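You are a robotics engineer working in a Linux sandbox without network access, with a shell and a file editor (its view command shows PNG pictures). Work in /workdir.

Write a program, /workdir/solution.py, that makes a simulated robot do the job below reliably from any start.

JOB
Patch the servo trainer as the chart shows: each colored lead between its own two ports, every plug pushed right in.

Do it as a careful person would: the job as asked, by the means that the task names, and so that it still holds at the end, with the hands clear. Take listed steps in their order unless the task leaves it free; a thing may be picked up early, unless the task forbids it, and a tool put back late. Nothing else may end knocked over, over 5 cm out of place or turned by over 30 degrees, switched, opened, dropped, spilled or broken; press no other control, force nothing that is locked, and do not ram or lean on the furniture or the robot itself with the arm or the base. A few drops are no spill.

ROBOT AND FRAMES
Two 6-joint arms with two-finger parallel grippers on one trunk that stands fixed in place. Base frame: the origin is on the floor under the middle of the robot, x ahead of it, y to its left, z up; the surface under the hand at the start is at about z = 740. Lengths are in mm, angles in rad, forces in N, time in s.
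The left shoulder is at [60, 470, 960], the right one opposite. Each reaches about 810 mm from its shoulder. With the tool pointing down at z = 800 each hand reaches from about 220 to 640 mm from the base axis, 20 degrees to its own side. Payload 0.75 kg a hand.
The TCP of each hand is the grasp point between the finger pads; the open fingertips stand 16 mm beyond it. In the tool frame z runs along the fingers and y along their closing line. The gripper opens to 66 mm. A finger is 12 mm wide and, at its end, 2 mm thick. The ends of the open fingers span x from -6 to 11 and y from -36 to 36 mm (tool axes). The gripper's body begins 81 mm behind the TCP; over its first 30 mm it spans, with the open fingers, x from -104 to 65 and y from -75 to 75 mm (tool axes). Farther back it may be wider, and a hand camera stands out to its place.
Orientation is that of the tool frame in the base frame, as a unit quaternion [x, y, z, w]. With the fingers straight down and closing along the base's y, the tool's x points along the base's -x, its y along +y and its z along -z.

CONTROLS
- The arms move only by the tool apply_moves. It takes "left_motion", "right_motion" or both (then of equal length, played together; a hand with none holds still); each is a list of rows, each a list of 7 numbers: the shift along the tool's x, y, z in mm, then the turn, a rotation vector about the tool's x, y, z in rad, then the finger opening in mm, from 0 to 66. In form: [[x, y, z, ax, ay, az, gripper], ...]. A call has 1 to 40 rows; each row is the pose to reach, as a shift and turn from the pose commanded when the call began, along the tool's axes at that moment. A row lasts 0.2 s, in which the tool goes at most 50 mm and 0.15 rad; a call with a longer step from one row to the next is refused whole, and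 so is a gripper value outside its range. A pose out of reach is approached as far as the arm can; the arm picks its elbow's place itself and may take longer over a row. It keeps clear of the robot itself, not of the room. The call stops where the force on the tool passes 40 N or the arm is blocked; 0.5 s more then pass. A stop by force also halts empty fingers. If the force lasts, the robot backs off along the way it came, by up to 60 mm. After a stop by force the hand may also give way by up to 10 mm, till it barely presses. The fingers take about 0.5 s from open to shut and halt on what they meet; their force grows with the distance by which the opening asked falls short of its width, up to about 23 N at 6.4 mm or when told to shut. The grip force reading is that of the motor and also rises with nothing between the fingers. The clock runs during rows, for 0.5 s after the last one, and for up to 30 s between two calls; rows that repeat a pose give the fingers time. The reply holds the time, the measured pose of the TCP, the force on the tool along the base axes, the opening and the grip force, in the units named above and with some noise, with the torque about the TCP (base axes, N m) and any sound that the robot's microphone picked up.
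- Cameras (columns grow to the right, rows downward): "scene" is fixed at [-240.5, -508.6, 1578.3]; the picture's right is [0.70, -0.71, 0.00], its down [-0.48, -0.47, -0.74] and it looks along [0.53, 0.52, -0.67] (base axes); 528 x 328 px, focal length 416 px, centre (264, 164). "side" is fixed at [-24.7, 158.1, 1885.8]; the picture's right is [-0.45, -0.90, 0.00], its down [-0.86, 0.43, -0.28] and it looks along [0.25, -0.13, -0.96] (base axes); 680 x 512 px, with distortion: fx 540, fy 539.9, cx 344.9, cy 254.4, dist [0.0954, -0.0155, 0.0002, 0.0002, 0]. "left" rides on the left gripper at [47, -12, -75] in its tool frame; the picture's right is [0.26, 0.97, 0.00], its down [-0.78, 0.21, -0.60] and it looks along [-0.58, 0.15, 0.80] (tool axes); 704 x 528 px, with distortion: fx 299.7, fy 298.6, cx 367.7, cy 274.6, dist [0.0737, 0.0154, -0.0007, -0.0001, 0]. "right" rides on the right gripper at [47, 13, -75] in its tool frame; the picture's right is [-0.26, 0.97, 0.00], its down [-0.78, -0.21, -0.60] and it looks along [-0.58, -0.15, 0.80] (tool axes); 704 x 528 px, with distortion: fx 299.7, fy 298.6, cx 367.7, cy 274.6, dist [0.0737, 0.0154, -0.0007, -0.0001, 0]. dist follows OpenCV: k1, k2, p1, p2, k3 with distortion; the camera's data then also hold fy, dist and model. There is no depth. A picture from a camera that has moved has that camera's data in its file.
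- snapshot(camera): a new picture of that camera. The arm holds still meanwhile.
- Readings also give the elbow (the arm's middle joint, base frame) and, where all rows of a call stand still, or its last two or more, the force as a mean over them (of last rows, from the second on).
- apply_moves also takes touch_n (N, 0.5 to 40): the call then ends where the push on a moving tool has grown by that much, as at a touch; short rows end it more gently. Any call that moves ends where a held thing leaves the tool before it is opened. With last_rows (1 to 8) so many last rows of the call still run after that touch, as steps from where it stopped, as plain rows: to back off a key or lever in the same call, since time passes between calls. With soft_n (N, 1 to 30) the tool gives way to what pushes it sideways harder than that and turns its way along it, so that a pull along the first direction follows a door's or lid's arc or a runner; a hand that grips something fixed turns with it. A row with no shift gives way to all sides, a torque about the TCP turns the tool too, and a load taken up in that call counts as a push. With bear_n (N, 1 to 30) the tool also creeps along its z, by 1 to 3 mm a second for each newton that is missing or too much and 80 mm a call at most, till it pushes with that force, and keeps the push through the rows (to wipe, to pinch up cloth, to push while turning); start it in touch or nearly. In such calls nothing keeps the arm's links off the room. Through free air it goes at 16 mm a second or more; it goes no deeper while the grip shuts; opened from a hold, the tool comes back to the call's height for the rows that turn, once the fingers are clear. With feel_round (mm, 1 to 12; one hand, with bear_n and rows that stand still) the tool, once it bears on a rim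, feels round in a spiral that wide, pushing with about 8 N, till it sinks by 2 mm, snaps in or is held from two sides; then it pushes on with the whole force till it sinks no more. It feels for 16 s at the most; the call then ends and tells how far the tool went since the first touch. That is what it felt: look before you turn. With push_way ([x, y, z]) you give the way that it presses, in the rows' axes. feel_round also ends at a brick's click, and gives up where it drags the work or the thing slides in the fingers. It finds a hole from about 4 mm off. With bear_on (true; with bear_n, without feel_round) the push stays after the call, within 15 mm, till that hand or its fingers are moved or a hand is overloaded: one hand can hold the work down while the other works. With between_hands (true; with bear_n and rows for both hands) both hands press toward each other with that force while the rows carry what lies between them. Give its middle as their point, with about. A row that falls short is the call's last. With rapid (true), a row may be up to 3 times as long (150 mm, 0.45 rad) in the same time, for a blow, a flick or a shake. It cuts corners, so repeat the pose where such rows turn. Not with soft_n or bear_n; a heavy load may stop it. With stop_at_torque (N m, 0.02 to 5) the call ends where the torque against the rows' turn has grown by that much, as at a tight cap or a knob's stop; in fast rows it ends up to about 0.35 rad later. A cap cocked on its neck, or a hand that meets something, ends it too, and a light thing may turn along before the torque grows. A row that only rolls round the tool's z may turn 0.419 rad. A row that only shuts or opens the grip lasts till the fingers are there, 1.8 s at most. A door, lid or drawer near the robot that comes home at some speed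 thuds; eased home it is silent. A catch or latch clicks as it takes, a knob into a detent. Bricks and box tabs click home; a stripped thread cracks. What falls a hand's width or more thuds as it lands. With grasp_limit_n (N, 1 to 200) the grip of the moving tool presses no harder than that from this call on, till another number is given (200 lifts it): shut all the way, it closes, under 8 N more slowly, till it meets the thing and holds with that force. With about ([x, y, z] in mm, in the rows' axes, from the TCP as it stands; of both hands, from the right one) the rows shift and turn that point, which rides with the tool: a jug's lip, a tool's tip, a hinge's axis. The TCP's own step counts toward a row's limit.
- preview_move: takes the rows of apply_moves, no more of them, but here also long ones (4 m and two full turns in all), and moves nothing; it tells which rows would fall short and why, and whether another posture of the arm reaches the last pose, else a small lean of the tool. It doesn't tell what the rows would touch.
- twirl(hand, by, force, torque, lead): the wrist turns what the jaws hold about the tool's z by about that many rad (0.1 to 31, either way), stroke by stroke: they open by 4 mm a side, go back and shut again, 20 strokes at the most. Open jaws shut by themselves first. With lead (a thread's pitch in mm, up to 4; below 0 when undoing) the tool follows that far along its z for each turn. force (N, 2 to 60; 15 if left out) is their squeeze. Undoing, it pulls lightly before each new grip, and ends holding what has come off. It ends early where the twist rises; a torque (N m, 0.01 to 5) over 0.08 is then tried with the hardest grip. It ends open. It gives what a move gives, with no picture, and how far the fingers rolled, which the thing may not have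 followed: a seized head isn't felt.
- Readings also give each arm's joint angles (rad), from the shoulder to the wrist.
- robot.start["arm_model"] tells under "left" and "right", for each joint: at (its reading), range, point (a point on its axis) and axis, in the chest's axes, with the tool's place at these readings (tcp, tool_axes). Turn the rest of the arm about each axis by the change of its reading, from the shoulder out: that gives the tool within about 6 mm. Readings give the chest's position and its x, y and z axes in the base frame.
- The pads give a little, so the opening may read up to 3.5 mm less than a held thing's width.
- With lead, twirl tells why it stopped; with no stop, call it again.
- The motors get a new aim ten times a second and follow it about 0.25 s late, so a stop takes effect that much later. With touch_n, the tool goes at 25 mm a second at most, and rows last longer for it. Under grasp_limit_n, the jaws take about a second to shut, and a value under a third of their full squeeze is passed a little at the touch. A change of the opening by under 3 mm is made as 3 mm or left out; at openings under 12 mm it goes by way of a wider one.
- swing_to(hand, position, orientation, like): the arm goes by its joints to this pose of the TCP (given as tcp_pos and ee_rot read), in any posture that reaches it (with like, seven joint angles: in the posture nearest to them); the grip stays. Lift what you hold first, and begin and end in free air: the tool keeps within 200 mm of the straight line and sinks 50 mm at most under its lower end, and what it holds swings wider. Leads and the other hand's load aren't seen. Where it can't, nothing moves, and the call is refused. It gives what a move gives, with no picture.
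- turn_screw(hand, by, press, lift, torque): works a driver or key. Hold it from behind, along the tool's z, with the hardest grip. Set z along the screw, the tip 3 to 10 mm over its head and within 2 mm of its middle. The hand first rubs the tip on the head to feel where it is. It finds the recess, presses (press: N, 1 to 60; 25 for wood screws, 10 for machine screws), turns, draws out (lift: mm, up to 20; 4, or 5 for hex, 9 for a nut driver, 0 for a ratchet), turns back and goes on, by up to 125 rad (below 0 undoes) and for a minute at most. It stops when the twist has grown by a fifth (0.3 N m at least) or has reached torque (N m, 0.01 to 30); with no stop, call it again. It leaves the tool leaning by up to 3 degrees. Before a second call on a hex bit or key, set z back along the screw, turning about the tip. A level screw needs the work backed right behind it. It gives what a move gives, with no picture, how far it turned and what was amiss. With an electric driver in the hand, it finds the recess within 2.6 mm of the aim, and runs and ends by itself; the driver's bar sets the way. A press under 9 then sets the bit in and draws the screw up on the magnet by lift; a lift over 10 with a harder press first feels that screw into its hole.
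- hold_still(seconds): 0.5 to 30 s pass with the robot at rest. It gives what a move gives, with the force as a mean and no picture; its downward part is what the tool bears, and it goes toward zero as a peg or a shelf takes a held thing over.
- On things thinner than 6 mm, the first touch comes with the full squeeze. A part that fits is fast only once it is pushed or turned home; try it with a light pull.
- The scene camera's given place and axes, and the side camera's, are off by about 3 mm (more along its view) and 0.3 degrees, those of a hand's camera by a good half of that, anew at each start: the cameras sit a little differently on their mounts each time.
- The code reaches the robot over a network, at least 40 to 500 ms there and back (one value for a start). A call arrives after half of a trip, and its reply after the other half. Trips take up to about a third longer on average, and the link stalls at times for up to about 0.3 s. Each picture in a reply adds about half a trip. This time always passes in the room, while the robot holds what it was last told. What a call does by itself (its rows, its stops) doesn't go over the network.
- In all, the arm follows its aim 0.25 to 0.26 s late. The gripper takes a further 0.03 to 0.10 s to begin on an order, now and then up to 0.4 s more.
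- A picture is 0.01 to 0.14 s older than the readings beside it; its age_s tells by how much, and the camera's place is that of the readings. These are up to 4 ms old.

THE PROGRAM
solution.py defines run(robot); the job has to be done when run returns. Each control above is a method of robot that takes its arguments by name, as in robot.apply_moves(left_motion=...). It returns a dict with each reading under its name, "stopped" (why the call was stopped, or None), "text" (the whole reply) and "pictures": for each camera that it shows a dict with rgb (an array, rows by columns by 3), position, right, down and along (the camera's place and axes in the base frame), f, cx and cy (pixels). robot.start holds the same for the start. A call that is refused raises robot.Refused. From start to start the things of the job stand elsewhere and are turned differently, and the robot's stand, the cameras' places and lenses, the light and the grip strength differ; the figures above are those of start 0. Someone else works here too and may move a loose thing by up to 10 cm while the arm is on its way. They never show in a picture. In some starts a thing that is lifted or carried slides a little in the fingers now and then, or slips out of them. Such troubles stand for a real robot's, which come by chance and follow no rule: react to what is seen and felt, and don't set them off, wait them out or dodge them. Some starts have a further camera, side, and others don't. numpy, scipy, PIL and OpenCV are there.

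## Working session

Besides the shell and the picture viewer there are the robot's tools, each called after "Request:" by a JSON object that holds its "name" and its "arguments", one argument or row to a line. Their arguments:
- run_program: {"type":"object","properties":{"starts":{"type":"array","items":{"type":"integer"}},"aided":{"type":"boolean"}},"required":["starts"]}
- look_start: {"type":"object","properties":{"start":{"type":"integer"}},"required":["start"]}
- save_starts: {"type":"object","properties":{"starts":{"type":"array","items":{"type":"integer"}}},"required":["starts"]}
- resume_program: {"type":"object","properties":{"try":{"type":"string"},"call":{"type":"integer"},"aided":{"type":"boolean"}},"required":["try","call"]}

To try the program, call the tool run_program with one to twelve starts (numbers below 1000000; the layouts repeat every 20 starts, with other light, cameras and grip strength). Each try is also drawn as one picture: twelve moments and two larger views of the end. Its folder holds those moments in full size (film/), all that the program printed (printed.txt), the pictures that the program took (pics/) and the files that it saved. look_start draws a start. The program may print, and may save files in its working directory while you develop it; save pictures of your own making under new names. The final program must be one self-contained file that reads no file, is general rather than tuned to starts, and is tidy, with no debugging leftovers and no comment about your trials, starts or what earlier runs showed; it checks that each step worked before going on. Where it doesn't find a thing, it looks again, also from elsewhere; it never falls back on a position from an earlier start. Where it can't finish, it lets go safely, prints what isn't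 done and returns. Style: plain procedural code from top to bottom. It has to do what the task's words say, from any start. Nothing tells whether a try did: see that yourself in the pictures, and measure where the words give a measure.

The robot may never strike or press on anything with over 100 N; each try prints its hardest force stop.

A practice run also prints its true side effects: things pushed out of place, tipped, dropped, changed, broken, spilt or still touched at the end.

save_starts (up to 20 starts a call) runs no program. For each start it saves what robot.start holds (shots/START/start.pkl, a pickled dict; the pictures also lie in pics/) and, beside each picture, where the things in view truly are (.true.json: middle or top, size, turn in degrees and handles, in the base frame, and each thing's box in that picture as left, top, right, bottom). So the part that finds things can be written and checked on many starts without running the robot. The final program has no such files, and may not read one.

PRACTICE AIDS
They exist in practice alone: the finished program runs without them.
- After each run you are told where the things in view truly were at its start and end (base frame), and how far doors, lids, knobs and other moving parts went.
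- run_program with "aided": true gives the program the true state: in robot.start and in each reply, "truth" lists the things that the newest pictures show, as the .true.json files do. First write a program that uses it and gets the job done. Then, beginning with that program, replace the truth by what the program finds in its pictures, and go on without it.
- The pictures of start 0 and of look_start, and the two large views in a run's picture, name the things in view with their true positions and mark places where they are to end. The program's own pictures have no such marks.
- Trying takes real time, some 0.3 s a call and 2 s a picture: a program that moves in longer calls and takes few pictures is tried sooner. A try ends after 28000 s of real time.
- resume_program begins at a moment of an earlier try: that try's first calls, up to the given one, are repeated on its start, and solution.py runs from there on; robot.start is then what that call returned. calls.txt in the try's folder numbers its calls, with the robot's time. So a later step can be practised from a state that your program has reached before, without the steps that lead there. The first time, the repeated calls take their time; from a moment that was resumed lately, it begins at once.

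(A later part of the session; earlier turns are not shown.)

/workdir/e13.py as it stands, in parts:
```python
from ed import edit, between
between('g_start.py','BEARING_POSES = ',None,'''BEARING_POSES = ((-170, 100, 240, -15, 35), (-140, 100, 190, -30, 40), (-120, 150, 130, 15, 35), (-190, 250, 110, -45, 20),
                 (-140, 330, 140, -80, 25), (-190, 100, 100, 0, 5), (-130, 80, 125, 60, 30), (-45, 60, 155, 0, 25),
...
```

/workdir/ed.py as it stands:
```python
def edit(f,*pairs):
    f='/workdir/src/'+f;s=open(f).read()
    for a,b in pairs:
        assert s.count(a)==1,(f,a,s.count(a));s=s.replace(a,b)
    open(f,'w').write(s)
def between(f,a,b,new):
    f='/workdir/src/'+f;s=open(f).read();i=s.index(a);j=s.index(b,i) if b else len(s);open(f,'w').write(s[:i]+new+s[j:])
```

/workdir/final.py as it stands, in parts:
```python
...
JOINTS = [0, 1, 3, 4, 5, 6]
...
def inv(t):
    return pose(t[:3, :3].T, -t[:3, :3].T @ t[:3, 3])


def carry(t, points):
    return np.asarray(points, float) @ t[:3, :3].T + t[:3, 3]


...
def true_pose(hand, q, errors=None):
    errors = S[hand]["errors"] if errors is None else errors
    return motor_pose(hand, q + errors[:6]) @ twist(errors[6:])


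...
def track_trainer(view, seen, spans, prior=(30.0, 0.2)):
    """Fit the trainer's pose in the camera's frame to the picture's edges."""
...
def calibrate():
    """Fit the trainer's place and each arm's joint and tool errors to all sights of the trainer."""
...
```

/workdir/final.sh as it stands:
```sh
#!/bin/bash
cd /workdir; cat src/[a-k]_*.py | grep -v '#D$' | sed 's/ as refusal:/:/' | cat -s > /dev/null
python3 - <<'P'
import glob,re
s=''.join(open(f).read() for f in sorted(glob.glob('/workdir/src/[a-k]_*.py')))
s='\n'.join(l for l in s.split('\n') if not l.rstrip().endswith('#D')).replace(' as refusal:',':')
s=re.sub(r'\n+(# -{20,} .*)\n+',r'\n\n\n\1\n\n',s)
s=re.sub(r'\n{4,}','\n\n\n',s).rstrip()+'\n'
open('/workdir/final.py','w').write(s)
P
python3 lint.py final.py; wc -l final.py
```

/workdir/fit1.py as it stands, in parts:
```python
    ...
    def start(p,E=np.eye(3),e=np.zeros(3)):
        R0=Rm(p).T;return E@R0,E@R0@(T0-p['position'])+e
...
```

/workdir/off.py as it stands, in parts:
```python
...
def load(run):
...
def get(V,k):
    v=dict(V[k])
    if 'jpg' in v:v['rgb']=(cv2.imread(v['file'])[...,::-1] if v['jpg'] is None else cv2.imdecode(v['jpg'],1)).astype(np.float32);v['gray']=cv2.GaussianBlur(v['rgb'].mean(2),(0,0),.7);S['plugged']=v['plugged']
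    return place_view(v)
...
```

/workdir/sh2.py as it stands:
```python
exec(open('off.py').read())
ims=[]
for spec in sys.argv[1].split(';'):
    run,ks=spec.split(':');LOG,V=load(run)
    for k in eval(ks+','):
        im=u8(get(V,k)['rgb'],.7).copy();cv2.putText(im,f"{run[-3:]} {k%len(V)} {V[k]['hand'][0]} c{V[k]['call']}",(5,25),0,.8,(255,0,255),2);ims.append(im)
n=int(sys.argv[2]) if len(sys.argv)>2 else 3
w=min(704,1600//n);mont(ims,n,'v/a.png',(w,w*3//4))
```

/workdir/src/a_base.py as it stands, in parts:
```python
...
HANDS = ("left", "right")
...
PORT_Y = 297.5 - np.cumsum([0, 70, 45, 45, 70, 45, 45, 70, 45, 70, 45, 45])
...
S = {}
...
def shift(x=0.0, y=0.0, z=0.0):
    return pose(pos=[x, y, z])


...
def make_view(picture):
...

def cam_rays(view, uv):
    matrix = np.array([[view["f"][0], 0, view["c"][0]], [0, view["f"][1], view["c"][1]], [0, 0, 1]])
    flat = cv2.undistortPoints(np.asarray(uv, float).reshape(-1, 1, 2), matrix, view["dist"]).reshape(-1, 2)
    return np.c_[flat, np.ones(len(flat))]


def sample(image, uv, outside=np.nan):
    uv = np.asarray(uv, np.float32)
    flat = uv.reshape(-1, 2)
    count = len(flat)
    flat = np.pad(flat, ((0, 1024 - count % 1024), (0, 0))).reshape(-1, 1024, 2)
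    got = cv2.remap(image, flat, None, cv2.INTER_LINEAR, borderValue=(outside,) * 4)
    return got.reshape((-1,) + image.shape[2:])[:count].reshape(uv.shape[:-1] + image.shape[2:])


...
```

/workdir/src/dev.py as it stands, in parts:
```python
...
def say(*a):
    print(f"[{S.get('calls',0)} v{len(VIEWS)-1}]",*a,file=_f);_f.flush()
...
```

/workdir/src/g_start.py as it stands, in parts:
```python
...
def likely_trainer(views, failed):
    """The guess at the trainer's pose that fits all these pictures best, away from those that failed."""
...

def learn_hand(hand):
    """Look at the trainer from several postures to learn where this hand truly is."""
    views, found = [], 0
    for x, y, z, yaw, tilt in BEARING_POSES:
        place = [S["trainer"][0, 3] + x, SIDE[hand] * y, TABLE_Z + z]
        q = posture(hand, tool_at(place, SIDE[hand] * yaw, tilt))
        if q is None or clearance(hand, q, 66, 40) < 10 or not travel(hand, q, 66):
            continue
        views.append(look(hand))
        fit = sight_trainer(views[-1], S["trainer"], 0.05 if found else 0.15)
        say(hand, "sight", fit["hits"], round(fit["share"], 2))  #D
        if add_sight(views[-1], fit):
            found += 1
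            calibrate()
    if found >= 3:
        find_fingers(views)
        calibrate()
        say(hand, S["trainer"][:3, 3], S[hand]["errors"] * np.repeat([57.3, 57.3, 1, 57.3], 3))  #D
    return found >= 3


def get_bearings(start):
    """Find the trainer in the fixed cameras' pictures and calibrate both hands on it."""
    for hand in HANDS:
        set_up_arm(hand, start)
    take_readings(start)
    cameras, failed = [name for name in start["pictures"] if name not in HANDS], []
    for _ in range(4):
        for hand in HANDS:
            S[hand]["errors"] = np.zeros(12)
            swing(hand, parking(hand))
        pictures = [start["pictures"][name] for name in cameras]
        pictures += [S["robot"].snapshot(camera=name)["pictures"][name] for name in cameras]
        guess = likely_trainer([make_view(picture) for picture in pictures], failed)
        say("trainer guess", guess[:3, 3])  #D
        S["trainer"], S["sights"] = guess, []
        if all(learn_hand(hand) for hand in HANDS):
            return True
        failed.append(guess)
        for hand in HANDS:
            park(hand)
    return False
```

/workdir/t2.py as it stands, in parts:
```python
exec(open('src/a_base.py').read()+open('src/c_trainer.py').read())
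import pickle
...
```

```bash
cd /workdir; cat > e19.py <<'P'
from ed import edit, between
edit('g_start.py',
('''def learn_hand(hand):
    """Look at the trainer from several postures to learn where this hand truly is."""
''','''def learn_hand(hand, sighted):
    """Look at the trainer from several postures to learn where this hand truly is."""
'''),
('''            found += 1
            calibrate()
''','''            found += 1
            sighted.append((views[-1], fit["seen"]))
            calibrate()
'''),
('''def get_bearings(start):''','''def best_slide(sighted):
    """The modules look alike: how far to slide the trainer along its row so that it fits these sights best."""
    def hits(y):
        return sum(track_trainer(view, seen @ shift(0, y, 0), (4, 3, 2, 2), (3.0, 0.02))["hits"] for view, seen in sighted)

    return max(sorted(np.unique(np.subtract.outer(PORT_Y, PORT_Y)), key=abs), key=hits)


def get_bearings(start):'''),
('''    cameras, failed = [name for name in start["pictures"] if name not in HANDS], []
    for _ in range(4):
''','''    cameras, failed, slide = [name for name in start["pictures"] if name not in HANDS], [], 0.0
    for _ in range(6):
'''),
('''        pictures = [start["pictures"][name] for name in cameras]
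        pictures += [S["robot"].snapshot(camera=name)["pictures"][name] for name in cameras]
        guess = likely_trainer([make_view(picture) for picture in pictures], failed)
        say("trainer guess", guess[:3, 3])  #D
        S["trainer"], S["sights"] = guess, []
        if all(learn_hand(hand) for hand in HANDS):
            return True
''','''        if slide:
            guess = S["trainer"] @ shift(0, slide, 0)
        else:
            pictures = [start["pictures"][name] for name in cameras]
            pictures += [S["robot"].snapshot(camera=name)["pictures"][name] for name in cameras]
            guess = likely_trainer([make_view(picture) for picture in pictures], failed)
        say("trainer guess", guess[:3, 3])  #D
        S["trainer"], S["sights"], sighted = guess, [], []
        learnt = all(learn_hand(hand, sighted) for hand in HANDS)
        slide = best_slide(sighted)
        say("slide", slide)  #D
        if learnt and not slide:
            return True
'''))
s=open('src/a_base.py').read()
a=s.index('def cam_rays');b=s.index('def sample')
open('src/a_base.py','w').write(s[:a]+s[b:])
P
python3 e19.py; ./final.sh; for r in runs/026*; do echo == $r; grep -E "THUD|STOP|pick failed|REVERSED|TUG|not seen|PULL OUT|SWUNG|BACK OFF|END" $r/log.txt | cut -c1-150 | head -30; done
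```

```text
unused globals []
long lines [(1267, 133)]
1918 final.py
== runs/026_start121
[342 v49] STOP stopped in row 2 (left hand): the force on the tool passed its limit at 40 N (the readings are from after the stop); the commanded pose
[873 v108] END 1385.0 [0, 1, 2, 3, 4, 5, 6, 7, 8, 9, 10, 11] cpu 92 MB 309
== runs/026_start123
[330 v48] BACK OFF [12.   1.6  0.1]
[341 v48] BACK OFF [13.4  1.1 -1.4]
[844 v92] END 1396.8 [0, 1, 2, 3, 4, 5, 6, 7, 8, 9, 10, 11] cpu 82 MB 303
== runs/026_start124
[183 v36] BACK OFF [13.8  0.2 -0.3]
[244 v40] STOP stopped in row 2 (right hand): the force on the tool passed its limit at 40 N (the readings are from after the stop); the commanded pos
[851 v95] END 1352.8 [0, 1, 2, 3, 4, 5, 6, 7, 8, 9, 10, 11] cpu 86 MB 299
== runs/026_start128
[157 v34] BACK OFF [12.7 -0.2  0.6]
[722 v85] pick failed
[750 v91] STOP stopped in row 14 (left hand): the force on the tool passed its limit at 40 N (the readings are from after the stop); the commanded pos
[760 v93] not seen from hover
[829 v101] pick failed
[909 v113] END 1287.4 [0, 1, 2, 3, 4, 5, 6, 7, 8, 9, 10, 11] cpu 95 MB 307
== runs/026_start130
[445 v59] BACK OFF [12.4  0.4 -0.6]
[457 v59] BACK OFF [14.7 -0.2 -1.4]
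[887 v99] BACK OFF [16.8 -0.4  1.5]
[942 v105] END 1540.2 [0, 1, 2, 3, 4, 5, 6, 7, 8, 9, 10, 11] cpu 98 MB 303
== runs/026_start131
[793 v86] STOP stopped in row 2 (right hand): the force on the tool passed its limit at 40 N (the readings are from after the stop); the commanded pos
[831 v92] END 1261.9 [0, 1, 2, 3, 4, 5, 6, 7, 8, 9, 10, 11] cpu 79 MB 303
== runs/026_start133
[63 v25] TUG orange [-30.  200.5] [-200.     2.4] [-138.6  220.5] left (0, 5, -10, 0) 12.2
[530 v66] STOP stopped in row 16 (left hand): the force on the tool passed its limit at 40 N (the readings are from after the stop); the commanded pos
[532 v66] STOP stopped in row 8 (left hand): the arm was blocked; the commanded pose is now the measured one []
[579 v70] BACK OFF [11.2  0.   1.9]
[670 v76] STOP stopped in row 2 (left hand): the force on the tool passed its limit at 40 N (the readings are from after the stop); the commanded pose
[913 v100] END 1242.8 [0, 1, 2, 3, 4, 5, 6, 7, 8, 9, 10, 11] cpu 84 MB 283
== runs/026_start134
[241 v40] BACK OFF [12.5 -0.1 -0.1]
[252 v40] BACK OFF [13.1 -0.3 -0.5]
[264 v40] BACK OFF [16.9 -0.4 -1. ]
[635 v93] TUG blue [-216.    -3.5] [85.3 69.4] [-146.    55.4] right (0, 5, 0, 0) 11.6
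[885 v116] BACK OFF [17.4 -0.3 -0.8]
[896 v116] BACK OFF [17.5 -0.4 -0.7]
[1003 v128] END 1416.5 [0, 1, 2, 3, 4, 5, 6, 7, 8, 9, 10, 11] cpu 102 MB 306
== runs/026_start136
[88 v34] TUG green [-19.5 241. ] [-188.2  -67.5] [-149.3  198.1] left (0, 5, 20, 180) 16.7
[167 v42] pick failed
[505 v95] TUG green [ -63. -239.] [-99.1 173.7] [-129.5 -118.7] right (0, 5, 0, 180) 10.0
[629 v129] TUG green [-103.5 -215. ] [-114.4   97. ] [-128.  -184.8] right (0, 5, 0, 0) 10.0
[748 v163] TUG green [-135.  -189.5] [-114.4   97. ] [-131. -172.] right (0, 5, 0, 0) 10.8
[770 v166] pick failed
[883 v199] TUG green [ -63. -242.] [-99.1 173.7] [-130.2 -120.1] right (0, 5, 0, 180) 10.0
[1004 v233] TUG green [ -96.  -213.5] [-114.4   97. ] [-129.5 -175.6] right (0, 5, 0, 0) 10.0
[1186 v276] not seen from hover
[1273 v301] BACK OFF [17.3 -0.2 -0.6]
[1651 v331] END 2488.0 [] cpu 235 MB 286
== runs/026_start137
[746 v85] STOP stopped in row 16 (left hand): the force on the tool passed its limit at 40 N (the readings are from after the stop); the commanded pos
[748 v85] STOP stopped in row 5 (left hand): the force on the tool passed its limit at 40 N (the readings are from after the stop); the commanded pose
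[760 v87] not seen from hover
[772 v89] STOP stopped in row 11 (left hand): the force on the tool passed its limit at 40 N (the readings are from after the stop); the commanded pos
[774 v89] STOP stopped in row 4 (left hand): the force on the tool passed its limit at 40 N (the readings are from after the stop); the commanded pose
[791 v91] pick failed
[853 v99] END 1361.8 [0, 1, 2, 3, 4, 5, 6, 7, 8, 9, 10, 11] cpu 83 MB 306
== runs/026_start138
[643 v74] BACK OFF [14.  -0.   0.5]
[799 v88] END 1407.5 [0, 1, 2, 3, 4, 5, 6, 7, 8, 9, 10, 11] cpu 82 MB 301
== runs/026_start139
[634 v74] pick failed
[827 v94] END 1390.2 [0, 1, 2, 3, 4, 5, 6, 7, 8, 9, 10, 11] cpu 77 MB 306
```

```bash
cd /workdir; cat src/j_act.py
```

```text
# ---------------------------------------------------------------- taking and laying down

LIFT = 65.0


def hover(job):
    """Go over the job's plug and look at it closely; the job takes the grasp that suits what is seen."""
    color = job["plug"]["color"]
    for _ in range(3):
        hand, before = job["hand"], job["plug"]["pose"]
        if not travel(hand, posture(hand, shift(0, 0, HOVER) @ job["tool"]), OPEN):
            return False
        view = look(hand)
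        note_table(view)
        seen = [plug for plug in lying(color) if plug["view"] is view and apart(plug["pose"], before) < 70]
        if not seen:
            say("not seen from hover")  #D
            S["lying"] = [plug for plug in S["lying"] if plug["color"] != color or apart(plug["pose"], before) > 1]
            S["phantoms"][color].append(before)
            return False
        plug = min(seen, key=lambda plug: apart(plug["pose"], before))
        best = best_grasp(color, plug["pose"], job["port"])
        same = best and best_grasp(color, plug["pose"], job["port"], best["cost"] + 3, [job["grasp"]], [hand])
        say("hover", where(plug["pose"]), brief(plug), best and (best["grasp"]["name"], round(best["cost"], 1)), bool(same))  #D
        if best is None:
            return False
        job.update(same or best, plug=plug)
        if same and apart(plug["pose"], before) < 20 and plug["pose"][:3, 0] @ before[:3, 0] > 0.9:
            return True
    return False


def holding(hand):
    return -2 < S[hand]["opening"] - S[hand]["width"] < 2.6


def pick_up(job):
    """Close the fingers on the job's plug and lift it."""
    hand, tool = job["hand"], job["tool"]
    S[hand]["width"] = 2 * (BODY_R if job["grasp"]["station"] < BODY_HALF else PIN_R) - 1
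    steer(hand, [shift(0, 0, height) @ tool for height in (20, 8, 3, 0)])
    miss = apart(hand_pose(hand), tool)
    if miss < 4:
        set_grip(hand, 0)
    say("grip", (inv(levelled(job["plug"]["pose"])) @ hand_pose(hand) @ inv(job["grasp"]["tool"]))[:3, 3], S[hand]["opening"], S[hand]["force"])  #D
    S[hand]["held"] = pinched(inv(hand_pose(hand)) @ levelled(job["plug"]["pose"]))
    if holding(hand):
        forget(job["plug"])
        ends = carry(local(job["plug"]["pose"]), [(x, 0, PORT_Z - BODY_R) for x in range(-20, 51, 10)])
        if any(box_distance(ends, *plugged_box(port)) < 10 for port in S["plugged"]):
            tool = job["tool"] = pose(pos=S["trainer"][:3, 0] * (plugged_box(0)[0][0] - 10 - ends[:, 0].max())) @ tool
            say("draw back", ends[:, 0].max())  #D
            go(hand, shift(0, 0, 5) @ tool, 8, rest=0)
        go(hand, shift(0, 0, HOVER) @ tool, 8, rest=0)
        go(hand, shift(0, 0, LIFT) @ tool, 10, rest=0)
    return holding(hand)


def let_go(hand):
    """Open the fingers where they are and draw the hand up."""
    relax(hand)
    set_grip(hand, OPEN)
    go(hand, shift(0, 0, 30) @ hand_pose(hand), 8, rest=0)
    rise(hand)


def carry_to(hand, tool):
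    q = posture(hand, tool)
    if q is not None:
        follow(hand, best_route(hand, S[hand]["q"], q, OPEN, 22, S[hand]["held"])[0])
    return q is not None and holding(hand) and apart(hand_pose(hand), tool) < 10


def lay_down(job):
    """Lay the held plug on a free spot, or else back where it came from; returns the place."""
    hand, held = job["hand"], S[job["hand"]]["held"]
    tool = best_spot(hand, held, job)
    lowest = carry(local(job["tool"] @ held), [(TAIL, 0, 0), (PIN_TIP, 0, 0)])[:, 2].min()
    for tool in ([] if tool is None else [tool]) + [shift(0, 0, max(PIN_R - lowest, 0)) @ job["tool"]]:
        say("lay down at", where(tool @ held))  #D
        if holding(hand) and carry_to(hand, shift(0, 0, HOVER) @ tool):
            steer(hand, [shift(0, 0, height) @ tool for height in (10, 0)])
            break
    place = local(hand_pose(hand))[:2, 3]
    let_go(hand)
    return place


def tug(plan):
    """Pinch a cord on the table and pull it a short way."""
    hand, color, point = plan["hand"], plan["color"], plan["point"]
    say("TUG", color, point, plan["move"], plan["end"], hand, plan["grasp"]["name"], round(plan["cost"], 1))  #D
    S["tugs"][color].append(point)
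    if not travel(hand, posture(hand, shift(0, 0, HOVER) @ plan["tool"]), plan["grasp"]["opening"]):
        return
    note_table(look(hand))
    offsets = cord_points(color)[:, :2] - point
    offset = min(offsets, key=np.linalg.norm, default=np.full(2, np.inf))
    say("cord offset", offset)  #D
    if np.linalg.norm(offset) < 15:
        tool = shift(*(S["trainer"][:2, :2] @ offset)) @ plan["tool"]
        steer(hand, [shift(0, 0, height) @ tool for height in (20, 8, 3, 0)])
        set_grip(hand, 0)
        say("pinched", S[hand]["opening"], (inv(tool) @ hand_pose(hand))[:3, 3], S[hand]["force"])  #D
        for move, height in (((0, 0), 15), (plan["move"], 15), (plan["move"], 5)):
            if not go(hand, shift(*move, height) @ tool, 8, rest=0):
                break
        say("pulled", S[hand]["opening"], S[hand]["force"])  #D
        let_go(hand)


# ---------------------------------------------------------------- plugging in

HOME, STAYS, PUSH_Z = 30.0, 14.5, -2.5
FACE_AIMS = np.array([(0, 0), (0, 0), (0, 0), (2, 0), (-2, 0), (0, 2.5), (0, -2.5), (2.5, -2), (2.5, 2), (-2.5, 2),
                      (-2.5, -2), (0, -4.5), (4, 0), (0, 4.5), (-4, 0)]) + (0, 0.5)
WIGGLE = np.array([(0, 0)] * 3 + [(0, -2), (1.5, 0), (0, 2), (-1.5, 0)] * 4)


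def check_grip(view, color):
    """Measure anew how the plug sits in the fingers; False if it is back to front or not to be made out."""
    arm, fine = S[view["hand"]], np.linspace(-1, 1, 7)
    score, held = match_grip(view, color, arm["held"], np.arange(-39, 40, 1.5), range(-9, 10), (-0.5, 0, 0.5), range(-3, 7))
    held = match_grip(view, color, held, np.linspace(-2, 2, 9), fine, fine[2:5], fine)[1]
    change = untwist(inv(arm["held"]) @ held)  #D
    say("grip check", round(score, 1), view["opening"], change[:3], round(np.degrees(change[4])), "tip", carry(inv(arm["held"]) @ held, [PIN_TIP, 0, 0]) - [PIN_TIP, 0, 0])  #D
    if score > 4:
        arm["held"] = held
    if cord_score(view, color, hand_pose(view["hand"]) @ arm["held"]) < -0.5:
        say("REVERSED")  #D
        arm["held"] = arm["held"] @ turn("z", 180)
        return False
    return score > 4 or S["setbacks"].count(color) > 3


def has_swung(view, color):
    """Whether the face has turned the plug pin down in the fingers instead of letting it in."""
    arm = S[view["hand"]]
    score, held = match_grip(view, color, pitched(arm["held"], 75), range(-30, 31, 2), range(-15, 4), (0,), range(-6, 7))
    straight = max(match_grip(view, color, arm["held"], range(-20, 21, 2), range(-15, 4), (0,), range(-3, 4))[0], 5)
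    say("swung?", round(score, 1), round(straight, 1), "SWUNG" * bool(score > straight))  #D
    if score > straight:
        arm["held"] = held
    return score > straight


def ring_in(view, port):
    """A port's pose, shifted along the face till its ring matches the picture."""
    angles, shifted = np.arange(40) * np.pi / 20, np.zeros(3)
    outs = np.c_[0 * angles, np.cos(angles), np.sin(angles)]
    for span in (6, 4, 2, 2):
        uv, left, up = project(view, carry(port_pose(port), RING_R * outs + shifted + 0.1 * np.diag([0, 1, 1])[:, None]))
        inward = uv.mean(0) - uv
        inward /= np.linalg.norm(inward, axis=1)[:, None]
        offset, peak, level, ok = edge_search(view["gray"], uv, inward, span)
        ok &= (sample(view["clear"], uv, 0.0) > 0.99) & (peak > np.maximum(0.08 * level, 2.5))
        slope = 10 * np.c_[((left - uv) * inward).sum(1), ((up - uv) * inward).sum(1), 0.1 * np.ones(len(uv))]
        fit = least_squares(lambda x: np.r_[(slope @ x - offset)[ok], (x[:2] + shifted[1:]) * 0.3, x[2] * 3],
                            np.zeros(3), loss="cauchy", f_scale=span / 4)
        shifted[1:] += fit.x[:2]
    hits = (np.abs(fit.fun[:-3]) < 0.7).sum()
    say("ring", hits, shifted, round(fit.x[2], 1))  #D
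    return port_pose(port) @ pose(pos=shifted * (hits >= 12))


def socket_in(view, port):
    """A port's pose as a picture from above shows it; the picture also refines the calibration."""
    fit = track_trainer(view, inv(view["pose"]) @ S["trainer"], (6, 4, 3, 2, 2), (2.0, 0.006))
    if fit["hits"] > 120 and len(S["sights"]) < 45 and add_sight(view, fit):
        calibrate()
        place_view(view)
    socket = port_pose(port, view["pose"] @ fit["seen"] if fit["hits"] >= 60 and fit["share"] > 0.45 else None)
    say("socket", fit["hits"], round(fit["share"], 2), (inv(port_pose(port)) @ socket)[:3, 3])  #D
    return socket


def seated_depth(view, socket, color):
    """How deep the plug of this color sits in a port, or None if the picture shows none there; a shallow one may sag."""
    def best_fit(starts, spread):
        return max((fit_plug(view, color, socket @ start, spread, (5, 3, 2, 2), 0.0, roll) for roll in (0, 45) for start in starts),
                   key=lambda fit: fit["hits"] + fit["ends"])

    best = best_fit([shift(depth - PIN_TIP) for depth in (30, 26, 22, 18, 14, 10)], (4.0, 0.5, 0.3, 0.15, 0.02, 0.02))
    if best["share"] < 0.6:
        sagging = best_fit([turn("z", yaw) @ turn("y", -sag) @ shift(depth - PIN_TIP) for yaw in (-5, 0, 5)
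                            for sag in (3, 9) for depth in (11, 6)], (3.0, 1.5, 1.0, 0.15, 0.04, 0.04))
        best = sagging if sagging["share"] > 0.65 and sagging["hits"] > max(best["hits"], 18) else best
    depth = (inv(socket) @ best["pose"])[0, 3] + PIN_TIP
    say("seated", color, round(depth, 1), brief(best))  #D
    return depth if best["hits"] >= 12 and best["share"] > 0.33 and best["ends"] >= 3 and depth < HOME + 2.5 else None


def point_in(hand, socket, point):
    """Where a point that rides on the tool is in a port's frame."""
    return (inv(socket) @ hand_pose(hand) @ point)[:3, 3]


def creep(hand, socket, point, aims, end, most, lead, run_up=4.0):
    """Creep along a port's axis till a point on the tool is at end, or for one step past the plug's snap.

    Each stall brings the next aim and a harder push. Returns where the point got to and whether it snapped.
    """
    force, stalls, snapped = 0.0, 0, False
    trace = []  #D
    for _ in range(50):
        before = point_in(hand, socket, point)
        if (before[0] > end or stalls == len(aims)) and not snapped:
            break
        aim = aims[min(stalls, len(aims) - 1)]
        goal = socket @ shift(before[0] + 2.5, *(aim + lead)) @ inv(point)
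        behind = joints_for(hand, pose(pos=socket[:3, 0] * -run_up) @ hand_pose(hand))
        moved = follow(hand, [joints_for(hand, goal)], push=socket[:3, 0] * force, origin=behind)
        after, load = point_in(hand, socket, point), np.linalg.norm(S[hand]["force"])
        trace.append(f"{force:.0f}:{after[0]:.1f},{after[1]:.1f},{after[2]:.1f}/{-S[hand]['force'] @ socket[:3, 0]:.0f}")  #D
        done, snapped = snapped, snapped or "snap" in S["heard"]
        if done or not moved or np.linalg.norm(after[1:] - aim) > 8:
            break
        lead[:] = np.clip(lead + 0.4 * (aim - after[1:]), -4, 4)
        if after[0] < before[0] + 0.7:
            stalls += 1
            force = min(force + 3 * (load < 34), most)
        elif after[0] > before[0] + 3:
            force = max(force - 4, 0)
    say("creep", "snap" * snapped, " ".join(trace))  #D
    return point_in(hand, socket, point), snapped


def feed(hand, port, socket, tip):
    """Find the hole with the held plug's tip and push the pin in as far as the grip can; False if it is not found."""
    lead = steer(hand, [socket @ shift(depth, *FACE_AIMS[0]) @ inv(tip) for depth in (-9, -6, -3.5)])
    if lead is None:
        return False
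    lead = (lead @ socket[:3, :3])[1:]
    entry, _ = creep(hand, socket, tip, FACE_AIMS, 7, 6, lead, 1.0)
    if entry[0] < 7 or not holding(hand):
        return False
    for attempt, aim in enumerate((0.6 * entry[1:], (0, 0), (0, -1), (0, 1.5))):
        if attempt:
            say("BACK OFF", entry)  #D
            go(hand, socket @ shift(entry[0] - 3, *aim) @ inv(tip))
        entry, snapped = creep(hand, socket, tip, aim + WIGGLE[:10], HOME + 1, 18, lead)
        if snapped:
            S["snapped"].add(port)
        if snapped or entry[0] > STAYS + 3 or not holding(hand):
            break
    return True


def plug_in(job):
    """Carry the held plug to its port and put its pin in far enough to stay; True if it is likely to be there."""
    hand, color, port = job["hand"], job["plug"]["color"], job["port"]
    socket, way, swung = port_pose(port), way_in(hand, S[hand]["held"], port), False
    for depth in sorted({job["lane"] + PIN_TIP, GATE_DEPTH}):
        if not (way and carry_to(hand, tool_for(socket, S[hand]["held"], way[1], depth, 0, GATE_RISE))):
            return False
    for pitch in (0, -2, 0, -3.5):
        way = not swung and check_grip(look(hand), color) and way_in(hand, S[hand]["held"], port)
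        if not (way and holding(hand)):
            return False
        steer(hand, [tool_for(socket, S[hand]["held"], way[1], depth, 0, above) for depth, above in ((-32, 6), (-14, 1))], 10)
        view = look(hand)
        if not (holding(hand) and check_grip(view, color)):
            return False
        socket, tip = ring_in(view, port), S[hand]["held"] @ shift(PIN_TIP) @ turn("x", -way[1]) @ turn("y", pitch)
        if feed(hand, port, socket, tip):
            if port in S["snapped"]:
                return True
            relax(hand)
            view = look(hand)
            swung = has_swung(view, color)
            if not swung and (seated_depth(view, socket, color) or point_in(hand, socket, tip)[0]) > STAYS:
                return True
        back = socket[:3, 0] * -(point_in(hand, socket, tip)[0] + 15)
        if not (holding(hand) and go(hand, pose(pos=back) @ hand_pose(hand), 4, rest=0) and holding(hand)):
            return True
        go(hand, pose(pos=socket[:3, :3] @ (-30, 0, 15)) @ hand_pose(hand))
    return False


def pusher(tilt, roll):
    """The point of the tool that pushes a plug from behind: just over the front corners of the fingertips."""
    return inv(turn("x", roll) @ tool_at([0, 0, PUSH_Z], 0, tilt) @ shift(3, 0, -16))


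def straddle(hand, socket, point, x):
    """Lower the open fingers on both sides of a port's axis, this far along it; the lead it took, or None."""
    for heights in ((30, 10, 3, 0), (15, 5, 0), (20, 10, 3, 0)):
        lead = steer(hand, [socket @ shift(x, 0, height) @ inv(point) for height in heights], 12)
        say("straddle", point_in(hand, socket, point)) if np.hypot(*point_in(hand, socket, point)[1:]) >= 3 else 0  #D
        if lead is not None and np.hypot(*point_in(hand, socket, point)[1:]) < 3:
            return lead
    return None


def push(hand, socket, point, depth):
    """Close the fingers loosely behind a plug's body and push ever harder till it snaps home or goes no farther."""
    lead, snapped = straddle(hand, socket, point, depth - PIN_TIP - BODY_HALF - 5), False
    if lead is not None:
        set_grip(hand, 8)
        end = HOME - PIN_TIP - BODY_HALF + 3
        _, snapped = creep(hand, socket, point, WIGGLE * 0.6, end, 42, (lead @ socket[:3, :3])[1:])
        go(hand, pose(pos=socket[:3, 0] * -2) @ hand_pose(hand))
    set_grip(hand, OPEN)
    go(hand, shift(-4, 0, 30) @ hand_pose(hand), 8, rest=0)
    return snapped


def pull_out(hand, port, socket, point, depth):
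    """Draw out a plug that does not go home, tip it so that a cord on its pin slides off, and lay it down."""
    say("PULL OUT", port)  #D
    arm, color, outward = S[hand], S["plugged"][port], turn("z", 180)
    if straddle(hand, socket, point, depth - PIN_TIP) is not None:
        set_grip(hand, 0)
    arm["width"] = np.clip(arm["opening"], 2 * BODY_R - 1, 2 * BODY_R)
    arm["held"] = pinched(inv(hand_pose(hand)) @ socket @ shift(depth - PIN_TIP))
    for _ in range(4):
        if holding(hand):
            creep(hand, socket @ outward, point @ outward, WIGGLE * 0.6, PIN_TIP - 8, 36, np.zeros(2))
    if not (holding(hand) and point_in(hand, socket, point)[0] < 10 - PIN_TIP):
        let_go(hand)
        return
    del S["plugged"][port]
    S["snapped"].discard(port)
    go(hand, pose(pos=socket[:3, 0] * -35) @ hand_pose(hand), 4, rest=0)
    carry_to(hand, socket @ shift(-120, 0, 50) @ turn("y", 40) @ inv(arm["held"]))
    lay_down({"hand": hand, "plug": {"color": color}, "port": port, "mate": None,
              "tool": socket @ shift(-130, 0, BODY_R - PORT_Z) @ inv(arm["held"])})
    forget_lead(color)


def is_home(port, depth):
    """A plug that has snapped is given some leeway once it has also been pushed from behind."""
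    return depth is not None and depth > HOME - (2.0 if port in S["snapped"] and port in S["pushes"] else 0.8)


def press_home(port):
    """Look at the plug in a port and push it till it is right in; returns the last picture if nothing moved after it."""
    socket, color, options, view, unseen = port_pose(port), S["plugged"][port], [], None, 0
    for hand, tilt, roll in itertools.product(HANDS, (25, 32), (0, 10, -10, 20, -20)):
        point = pusher(tilt, roll)
        over, *low = (posture(hand, socket @ shift(x, 0, z) @ inv(point))
                      for x, z in ((-20 if port in S["snapped"] else -32, 95), (-55, 0), (-31, 0)))
        if over is not None and all(q is not None for q in low):
            cost = strain(low[1]) + abs(roll) / 10 + (tilt - 25) / 10 + 0.3 * np.abs(over - S[hand]["q"]).max()
            options.append([cost, hand, point, over])
    for attempt in range(6 if options else 0):
        option = min(options, key=lambda option: option[0])
        _, hand, point, over = option
        option[0] += 0.7 * attempt
        if not travel(hand, over, OPEN):
            continue
        view = look(hand)
        socket = socket_in(view, port)
        depth = seated_depth(view, socket, color)
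        if depth is None:
            option[0] += 2
            unseen += 1
            if unseen == 3:
                del S["plugged"][port]
                S["snapped"].discard(port)
                break
        elif is_home(port, depth):
            S["home"].add(port)
            break
        elif S["pushes"].count(port) == 15:
            break
        else:
            view = None
            S["pushes"].append(port)
            if S["pushes"].count(port) % 4 == 0:
                pull_out(hand, port, socket, point, depth)
                if port not in S["plugged"]:
                    break
            elif push(hand, socket, point, depth):
                S["snapped"].add(port)
                break
    return view
```

```bash
cd /workdir; grep -nE "^\[(7[3-9][0-9]|80[0-9]) " runs/026_start137/log.txt | cut -c1-220; echo; grep -nE "^\[(7[0-9][0-9]|8[0-3][0-9]) " runs/026_start128/log.txt | cut -c1-200; echo;  grep -nE "^\[(5[0-4][0-9]) " runs/026_start133/log.txt | cut -c1-200
```

```text
147:[734 v84] search done; missing set()
148:[734 v84] JOB yellow (-122,-35,7.0,-102) -> 4 left (-3, 25, 0, 0) 3.9 True False -107.0
149:[738 v85] hover (-124,-39,6.9,-103) h25 s0.52 e11 r6 p7 t2 ((-3, 25, 0, 0), np.float64(3.0)) True
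150:[743 v85] grip [-1.6  2.   0.7] 13.2 [ 5.4 -2.8  5.5]
151:[746 v85] STOP stopped in row 16 (left hand): the force on the tool passed its limit at 40 N (the readings are from after the stop); the commanded pose is now the measured one []
152:[746 v85] lay down at (-135,80,8.0,0)
153:[748 v85] STOP stopped in row 5 (left hand): the force on the tool passed its limit at 40 N (the readings are from after the stop); the commanded pose is now the measured one []
154:[748 v85] lay down at (-125,-41,6.2,-103)
155:[758 v86] search done; missing set()
156:[758 v86] JOB yellow (-125,-31,7.0,-98) -> 4 left (4, 25, 0, 0) 4.8 True False -107.0
157:[760 v87] not seen from hover
158:[762 v88] search done; missing set()
159:[762 v88] JOB yellow (-125,-31,6.9,-98) -> 4 left (-9, 25, 0, 0) 5.0 True False -107.0
160:[764 v89] hover (-125,-30,6.9,-98) h27 s0.56 e17 r3 p5 t0 ((-3, 25, 10, 0), np.float64(8.0)) True
161:[769 v89] grip [ 0.5  1.7 -0.1] 13.4 [-5.4  5.2  2.1]
162:[772 v89] STOP stopped in row 11 (left hand): the force on the tool passed its limit at 40 N (the readings are from after the stop); the commanded pose is now the measured one []
163:[772 v89] lay down at (-135,80,8.0,-90)
164:[774 v89] STOP stopped in row 4 (left hand): the force on the tool passed its limit at 40 N (the readings are from after the stop); the commanded pose is now the measured one []
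165:[774 v89] lay down at (-125,-30,7.0,-98)
166:[784 v90] search done; missing set()
167:[784 v90] JOB yellow (-126,-28,7.0,-98) -> 4 left (-3, 25, 10, 0) 5.0 True False -107.0
168:[786 v91] hover (-126,-28,6.9,-99) h29 s0.62 e15 r1 p0 t0 ((-3, 25, 10, 0), np.float64(6.8)) True
169:[791 v91] grip [-0.2  3.2  2.3] 5.2 [ 5.6 -4.4  5. ]
170:[791 v91] pick failed
171:[797 v92] search done; missing set()
172:[797 v92] JOB yellow (-123,-40,6.9,-91) -> 4 left (4, 25, 10, 0) 4.8 True False -107.0
173:[799 v93] hover (-123,-40,5.7,-90) h29 s0.62 e14 r5 p1 t0 ((4, 25, 10, 0), np.float64(8.2)) True
174:[804 v93] grip [1.3 1.4 2. ] 13.6 [-3.   7.8  5.4]
175:[808 v94] grip check 36.0 13.4 [0.8 0.  0.3] 4 tip [ 0.7  0.  -3. ]

138:[710 v83] creep snap 0:9.3,0.7,0.9/10 0:10.0,0.2,0.2/11 3:11.4,0.3,0.2/10 3:12.0,0.3,-0.1/16 6:12.9,0.1,-0.2/18 6:12.9,0.2,-0.3/20 9:17.0,0.4,-0.2/15 5:18.3,0.2,-0.5/17 5:18.8,0.7,-0.8/19 8:19.1,0
139:[716 v84] search done; missing set()
140:[716 v84] JOB yellow (-96,-141,7.0,-58) -> 3 left (4, 25, 0, 0) 5.4 True False -107.0
141:[718 v85] hover (-97,-140,7.2,-59) h32 s0.70 e13 r3 p6 t1 ((4, 25, 0, 0), np.float64(13.4)) True
142:[722 v85] grip [1.7 3.  2.9] 22.0 [-11.1  16.3   6. ]
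143:[722 v85] pick failed
144:[734 v88] search done; missing set()
145:[734 v88] JOB yellow (-92,-140,7.0,-56) -> 3 left (4, 25, 10, 0) 9.4 True False -107.0
146:[738 v89] hover (-90,-141,7.3,-56) h27 s0.59 e10 r1 p6 t0 ((-9, 25, 0, 0), np.float64(12.9)) False
147:[740 v90] hover (-92,-139,7.9,-56) h25 s0.54 e13 r2 p11 t5 ((4, 25, 10, 0), np.float64(11.3)) False
148:[742 v91] hover (-92,-139,8.7,-57) h30 s0.65 e13 r3 p9 t3 ((-9, 25, 0, 0), np.float64(12.8)) True
149:[747 v91] grip [ 0.1  0.4 -0. ] 14.7 [-9.3 16.5  3.1]
150:[750 v91] STOP stopped in row 14 (left hand): the force on the tool passed its limit at 40 N (the readings are from after the stop); the commanded pose is now the measured one []
151:[750 v91] lay down at (-135,80,8.0,-0)
152:[750 v91] lay down at (-92,-139,8.8,-57)
153:[756 v92] search done; missing set()
154:[756 v92] JOB black (-170,-24,7.0,120) -> 8 right (-9, 25, 0, 0) 8.4 True False -107.0
155:[760 v93] not seen from hover
156:[771 v96] search done; missing set()
157:[771 v96] JOB black (-50,-355,7.0,-19) -> 8 right (-3, 25, 0, 0) 0.7 True False -107.0
158:[773 v97] hover (-51,-352,7.1,-19) h38 s0.81 e15 r5 p13 t5 ((-3, 25, 0, 0), np.float64(1.6)) True
159:[778 v97] grip [-0.3  1.8  1. ] 14.3 [-5.5 -3.   2.8]
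160:[782 v98] grip check 11.5 14.3 [ 1.  -0.3  0. ] 0 tip [ 1.  -0.3  0. ]
161:[785 v99] grip check 14.2 14.3 [ 0.3  0.  -0. ] 1 tip [ 0.3  0.  -0.4]
162:[785 v99] ring 25 [ 0.   0.8 -0.4] -0.1
163:[795 v99] creep  0:-1.0,-0.8,2.9/-6 0:0.1,-1.1,-2.7/7 0:0.7,-1.0,-0.8/2 3:1.7,0.1,0.9/5 3:3.1,-0.2,-0.0/9 3:6.3,-0.5,0.3/10 0:7.4,0.0,0.2/10
164:[814 v99] creep snap 0:7.7,-0.1,-0.0/9 3:10.2,-0.1,0.4/11 3:10.7,-0.1,0.1/13 6:13.8,-0.2,0.3/12 2:14.6,-0.3,0.1/12 2:14.9,-0.2,0.1/9 5:17.6,-0.2,0.1/13 5:18.1,-0.3,-0.4/19 8:18.4,-0.0,-0.5/20 11:1
165:[820 v100] search done; missing set()
166:[820 v100] JOB yellow (-107,55,7.1,65) -> 3 left (-3, 25, -10, 0) 3.0 True False -107.0
167:[824 v101] hover (-97,55,7.0,58) h25 s0.52 e13 r2 p8 t2 ((-3, 25, -10, 0), np.float32(2.3)) True
168:[829 v101] grip [ 0.3 -0.4  1.8] 8.4 [  8.8 -11.   -0.2]
169:[829 v101] pick failed
170:[835 v102] search done; missing set()
171:[835 v102] JOB yellow (-108,26,7.0,53) -> 3 left (-9, 25, 0, 0) 4.3 True False -107.0
172:[837 v103] hover (-109,41,9.2,63) h27 s0.61 e5 r5 p6 t2 ((4, 25, -10, 0), np.float32(3.6)) False
173:[839 v104] hover (-111,36,10.2,60) h26 s0.65 e7 r0 p0 t0 ((4, 25, -10, 0), np.float32(5.4)) True

105:[513 v63] creep snap 0:-49.2,-0.5,-0.9/10 3:-47.9,-0.7,0.2/12 3:-47.0,-0.6,-0.2/13 3:-46.6,-0.6,-0.2/13 6:-45.4,-0.6,-0.5/16 6:-45.3,-0.7,-0.5/16 9:-45.0,-1.0,-0.7/15 12:-44.9,-1.2,-0.7/7 15:-44.3
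106:[518 v64] search done; missing set()
107:[518 v64] JOB green (-131,190,6.9,94) -> 5 left (4, 25, 0, 0) 3.5 True False -107.0
108:[520 v65] hover (-132,191,6.8,94) h30 s0.64 e16 r5 p11 t1 ((-9, 25, 0, 0), np.float32(7.1)) False
109:[522 v66] hover (-132,190,6.9,94) h30 s0.64 e15 r2 p8 t2 ((-9, 25, 0, 0), np.float32(6.3)) True
110:[527 v66] grip [-0.3 -4.2  3.2] 13.4 [ 6.9 -2.3 12.7]
111:[530 v66] STOP stopped in row 16 (left hand): the force on the tool passed its limit at 40 N (the readings are from after the stop); the commanded pose is now the measured one []
112:[530 v66] lay down at (-190,40,8.0,30)
113:[532 v66] STOP stopped in row 8 (left hand): the arm was blocked; the commanded pose is now the measured one []
114:[532 v66] lay down at (-132,190,3.9,94)
115:[542 v67] search done; missing set()
116:[542 v67] JOB green (-133,189,7.0,90) -> 5 left (-3, 25, 0, 0) 0.2 True False -107.0
117:[544 v68] hover (-134,189,6.8,90) h42 s0.89 e22 r7 p12 t3 ((-3, 25, 0, 0), np.float32(3.1)) True
118:[549 v68] grip [ 0.4 -0.4 -0.3] 12.8 [ 2.4 -2.7  5.3]
```

```bash
cd /workdir; cat src/f_route.py
```

```text
# ---------------------------------------------------------------- keeping clear

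FINGER_SECTIONS = np.array([(-80, -26, 18, 7, 30), (-55, -31, 28, 7, 30), (-35, -22, 16, 5, 26), (0, -9, 10, 1.5, 10),
                            (16, -3, 7, 0, 2)])
HAND_BLOCKS = (((-40, -75, -110), (28, 75, -75)), ((35, -28, -100), (62, 28, -68)),
               ((-118, -22, -140), (-40, 22, -85)), ((-40, -45, -200), (40, 45, -110)))
FIXTURES = (((0, -BOX_SIZE[1], -10), BOX_SIZE), ((35, -358, -10), (65, 358, 12)),
            ((52, -300, 0), (106, -247, 122)), ((135, -600, 0), (400, 600, 300)))
STAND_X, STAND_Z = 180.0, 840.0
HAND_Y, ELBOW_Y, ELBOW_X = 600.0, 520.0, -130.0


def block_points(low, high, step):
    axes = [np.linspace(a, b, int((b - a) / step) + 2) for a, b in zip(low, high)]
    return np.stack(np.meshgrid(*axes), -1).reshape(-1, 3)


def finger_points():
    rows = []
    for z in np.linspace(-80, 16, 17):
        front, back, inner, outer = (np.interp(z, FINGER_SECTIONS[:, 0], column) for column in FINGER_SECTIONS.T[1:])
        rows += [(x, y, z) for x in np.linspace(front, back, 4) for y in (inner, outer)]
    return np.array(rows)


BODY_POINTS = np.concatenate([block_points(low, high, 15) for low, high in HAND_BLOCKS])
FINGER_POINTS = finger_points()


def box_distance(points, low, high):
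    beyond = np.maximum(np.subtract(low, points), np.subtract(points, high))
    return (np.linalg.norm(np.maximum(beyond, 0), axis=1) + np.minimum(beyond.max(1), 0)).min(initial=50.0)


def plugged_box(port):
    return (TAIL - BODY_HALF - 4, PORT_Y[port] - 8, PORT_Z - 8), (0, PORT_Y[port] + 8, PORT_Z + 8)


def clearance(hand, q, opening, floor=-5.0, held=None):
    """The arm's least distance from the trainer, its plugs, the stand and the walls, and its fingers' from floor."""
    fingers = np.r_[on_finger(FINGER_POINTS, 1, opening), on_finger(FINGER_POINTS, -1, opening)]
    if held is not None:
        fingers = np.r_[fingers, carry(held, [(x, 0, 0) for x in (TAIL, 0, BODY_HALF, 32, PIN_TIP + 3)])]
    points, tool = np.r_[fingers, BODY_POINTS], true_pose(hand, q)
    local = carry(inv(S["trainer"]) @ tool, points)
    gaps = [local[:len(fingers), 2].min() - floor, local[len(fingers):, 2].min() - 18]
    near = local[(local[:, 0] > -80) & (local[:, 2] < 320)]
    gaps += [box_distance(near, *box) for box in FIXTURES + tuple(plugged_box(port) for port in S["plugged"])]
    by_motors, _, (_, _, elbow, *_) = arm_chain(hand, q)
    for frame in (tool, by_motors):
        placed = carry(frame, points)
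        gaps += [np.maximum(placed[:, 0] - STAND_X, placed[:, 2] - STAND_Z).min(), HAND_Y - np.abs(placed[:, 1]).max()]
    return min(gaps + [ELBOW_Y - abs(elbow[1]), elbow[0] - ELBOW_X])


def route(hand, start, goal, lift, step):
    """Postures from start to goal: the wrist's joints turn evenly while the TCP goes over an arch of this height."""
    first, last = motor_pose(hand, start)[:3, 3], motor_pose(hand, goal)[:3, 3]
    turning = np.abs(goal - start)[3:].sum()
    count = int(max((np.linalg.norm(last - first) + 2 * lift) / step, turning / 0.14)) + 2
    q, path = start, []
    for u in np.arange(1, count) / count:
        point = first + u * (last - first) + [0, 0, lift * np.sin(np.pi * u) ** 0.5]
        q = np.r_[q[:3], (start + u * (goal - start))[3:]]
        for _ in range(5):
            miss = point - motor_pose(hand, q)[:3, 3]
            jac = jacobian(hand, q)[:, :3]
            q[:3] += np.clip(np.linalg.solve(jac.T @ jac + 100 * np.eye(3), jac.T @ miss), -0.2, 0.2)
            q[2] = np.clip(q[2], 0.6, 2.9)
        path.append(q)
    return path + [goal]


def best_route(hand, start, goal, opening, step=40, held=None):
    """The lowest route that keeps clear, with its least clearance."""
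    def room(q):
        return clearance(hand, q, opening, 20, held)

    wanted, best = min(room(start), room(goal), 15) - 1, None
    for lift in (0, 25, 60) if held is not None else (0, 25, 60, 120, 180):
        path = route(hand, start, goal, lift, step)
        least = min(room(q) for q in path)
        if best is None or least > best[1] + 1:
            best = path, least
        if least >= wanted:
            break
    return best


def parking(hand):
    return joints_for(hand, tool_at([290, SIDE[hand] * 490, 1030], 0, 10))


def rise(hand):
    """Draw the hand straight up from wherever it is low."""
    here = hand_pose(hand)
    height = TABLE_Z + 110 - here[2, 3]
    if height > 10:
        go(hand, shift(0, 0, height) @ here, 15, rest=0)


def park(hand):
    if np.abs(S[hand]["q"] - parking(hand)).max() > 0.2:
        rise(hand)
        if not follow(hand, best_route(hand, S[hand]["q"], parking(hand), 66)[0], rest=0):
            swing(hand, parking(hand))


def travel(hand, goal, grip):
    """Take an empty hand to a posture, once the other hand is out of the way."""
    park(OTHER[hand])
    for _ in range(2):
        path, least = best_route(hand, S[hand]["q"], goal, max(grip, S[hand]["opening"]))
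        if least > 0 and follow(hand, path, grip):
            return True
        say("travel failed", least)  #D
        park(hand)
        set_grip(hand, grip)
    return False


def look_at(point, distance, tilts=(-7, 8, 22), yaws=(0,), hands=HANDS):
    """A picture with this point of the trainer's frame in its clear part, from the handiest side, or None."""
    point = carry(S["trainer"], point)
    options = []
    for hand, share, tilt, yaw, roll in itertools.product(hands, (1.0, 0.8, 0.65), tilts, yaws, (0, 15, 30)):
        tool = tool_at(np.zeros(3), yaw, tilt, -SIDE[hand] * roll) @ turn("z", SIDE[hand] * 15)
        tool[:3, 3] = point - carry(tool @ S[hand]["mount"], np.array([0, -0.51, 0.86]) * distance * share)
        q = posture(hand, tool)
        if q is not None:
            cost = strain(q) + 10 * (1 - share) + abs(tilt - tilts[0]) / 15 + roll / 15 + abs(yaw - yaws[0]) / 30
            options.append((cost + np.abs(q - S[hand]["q"])[:3].max(), hand, q))
    for _, hand, q in sorted(options, key=lambda option: option[0]):
        if clearance(hand, q, 66, 60) > 15:
            return look(hand) if travel(hand, q, 66) else None
    return None
```

```bash
cd /workdir; cat > t92.py <<'P'
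exec(open('off.py').read())
np.set_printoptions(precision=2)
for run,calls in (('026_start137',(745,746,747,748,772,774)),('026_start128',(749,750)),('026_start133',(529,530,531,532))):
    LOG,V=load(run)
    for c in calls:
        n,k,r=LOG[c-1];h='left'
        q=np.array(r[h+'_joint angles'])[JOINTS]
        print(run,c,n,len(k.get('left_motion',[])),'tcp',carry(inv(S['trainer']),true_pose(h,q)[:3,3]).round(),'q',q,'F',r[h+'_ft_force'],'M',r[h+'_moment'],'open',r[h+'_opening'],str(r['stopped'])[:50],r.get('heard',''))
P
python3 t92.py; python3 sh2.py '026_start137:85,86,89,90;026_start133:66,67' 3
```

```text
026_start137 745 apply_moves 3 tcp [-124.  -31.   80.] q [ 0.85  0.84  1.11  0.44  0.96 -1.06] F [3.5, -2.5, -5.3] M [-0.09, -0.2, 0.04] open 13.2 None 
026_start137 746 apply_moves 28 tcp [-106.   15.   87.] q [ 0.92  0.71  1.31 -0.07  0.82  0.2 ] F [3.6, -2.9, -5.7] M [-0.13, -0.07, -0.2] open 13.2 stopped in row 16 (left hand): the force on the to 
026_start137 747 swing_to 0 tcp [-104.   13.   88.] q [ 0.92  0.71  1.3  -0.07  0.82  0.19] F [4.5, -3.6, -4.3] M [-0.03, 0.13, -0.05] open 13.2 None 
026_start137 748 apply_moves 16 tcp [-102.   17.   88.] q [ 0.93  0.69  1.36 -0.16  0.76  0.4 ] F [5.5, -4.1, -4.6] M [-0.06, -0.03, -0.2] open 13.2 stopped in row 5 (left hand): the force on the too 
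026_start137 772 apply_moves 27 tcp [-114.    6.   84.] q [ 0.9   0.72  1.31  0.09  0.8  -0.15] F [2.0, -2.6, -4.7] M [-0.15, -0.07, -0.14] open 13.2 stopped in row 11 (left hand): the force on the to 
026_start137 774 apply_moves 15 tcp [-113.    8.   85.] q [ 0.88  0.68  1.38  0.18  0.72 -0.35] F [1.5, -3.0, -4.8] M [-0.22, -0.14, -0.1] open 13.4 stopped in row 4 (left hand): the force on the too 
026_start128 749 apply_moves 3 tcp [ -94. -139.   80.] q [ 1.05  1.04  0.74 -0.26  0.98  0.09] F [-0.7, 1.2, -7.4] M [-0.17, -0.12, -0.07] open 14.7 None 
026_start128 750 apply_moves 16 tcp [-113.   50.   96.] q [ 0.93  0.49  1.73 -0.52  0.64  0.97] F [-6.9, 6.8, 2.2] M [0.1, -0.02, 0.01] open 0.0 stopped in row 14 (left hand): the force on the to 
026_start133 529 apply_moves 2 tcp [-130.  178.   84.] q [ 0.67  0.5   1.75 -0.37  1.24  2.47] F [-0.6, 1.2, -6.2] M [-0.21, -0.19, -0.11] open 13.0 None 
026_start133 530 apply_moves 16 tcp [-83. 106.  76.] q [ 0.76  0.5   1.77 -0.58  0.82  1.42] F [4.9, 3.9, -1.4] M [-0.04, -0.18, -0.13] open 13.0 stopped in row 16 (left hand): the force on the to 
026_start133 531 swing_to 0 tcp [-82. 108.  76.] q [ 0.76  0.5   1.77 -0.58  0.82  1.42] F [-0.3, 3.1, -1.0] M [-0.21, -0.1, -0.08] open 13.0 None 
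026_start133 532 apply_moves 9 tcp [-114.  117.   70.] q [ 0.82  0.5   1.82 -0.61  0.93  1.83] F [2.0, 3.0, -1.0] M [0.15, -0.08, 0.0] open 12.8 stopped in row 8 (left hand): the arm was blocked; 
```

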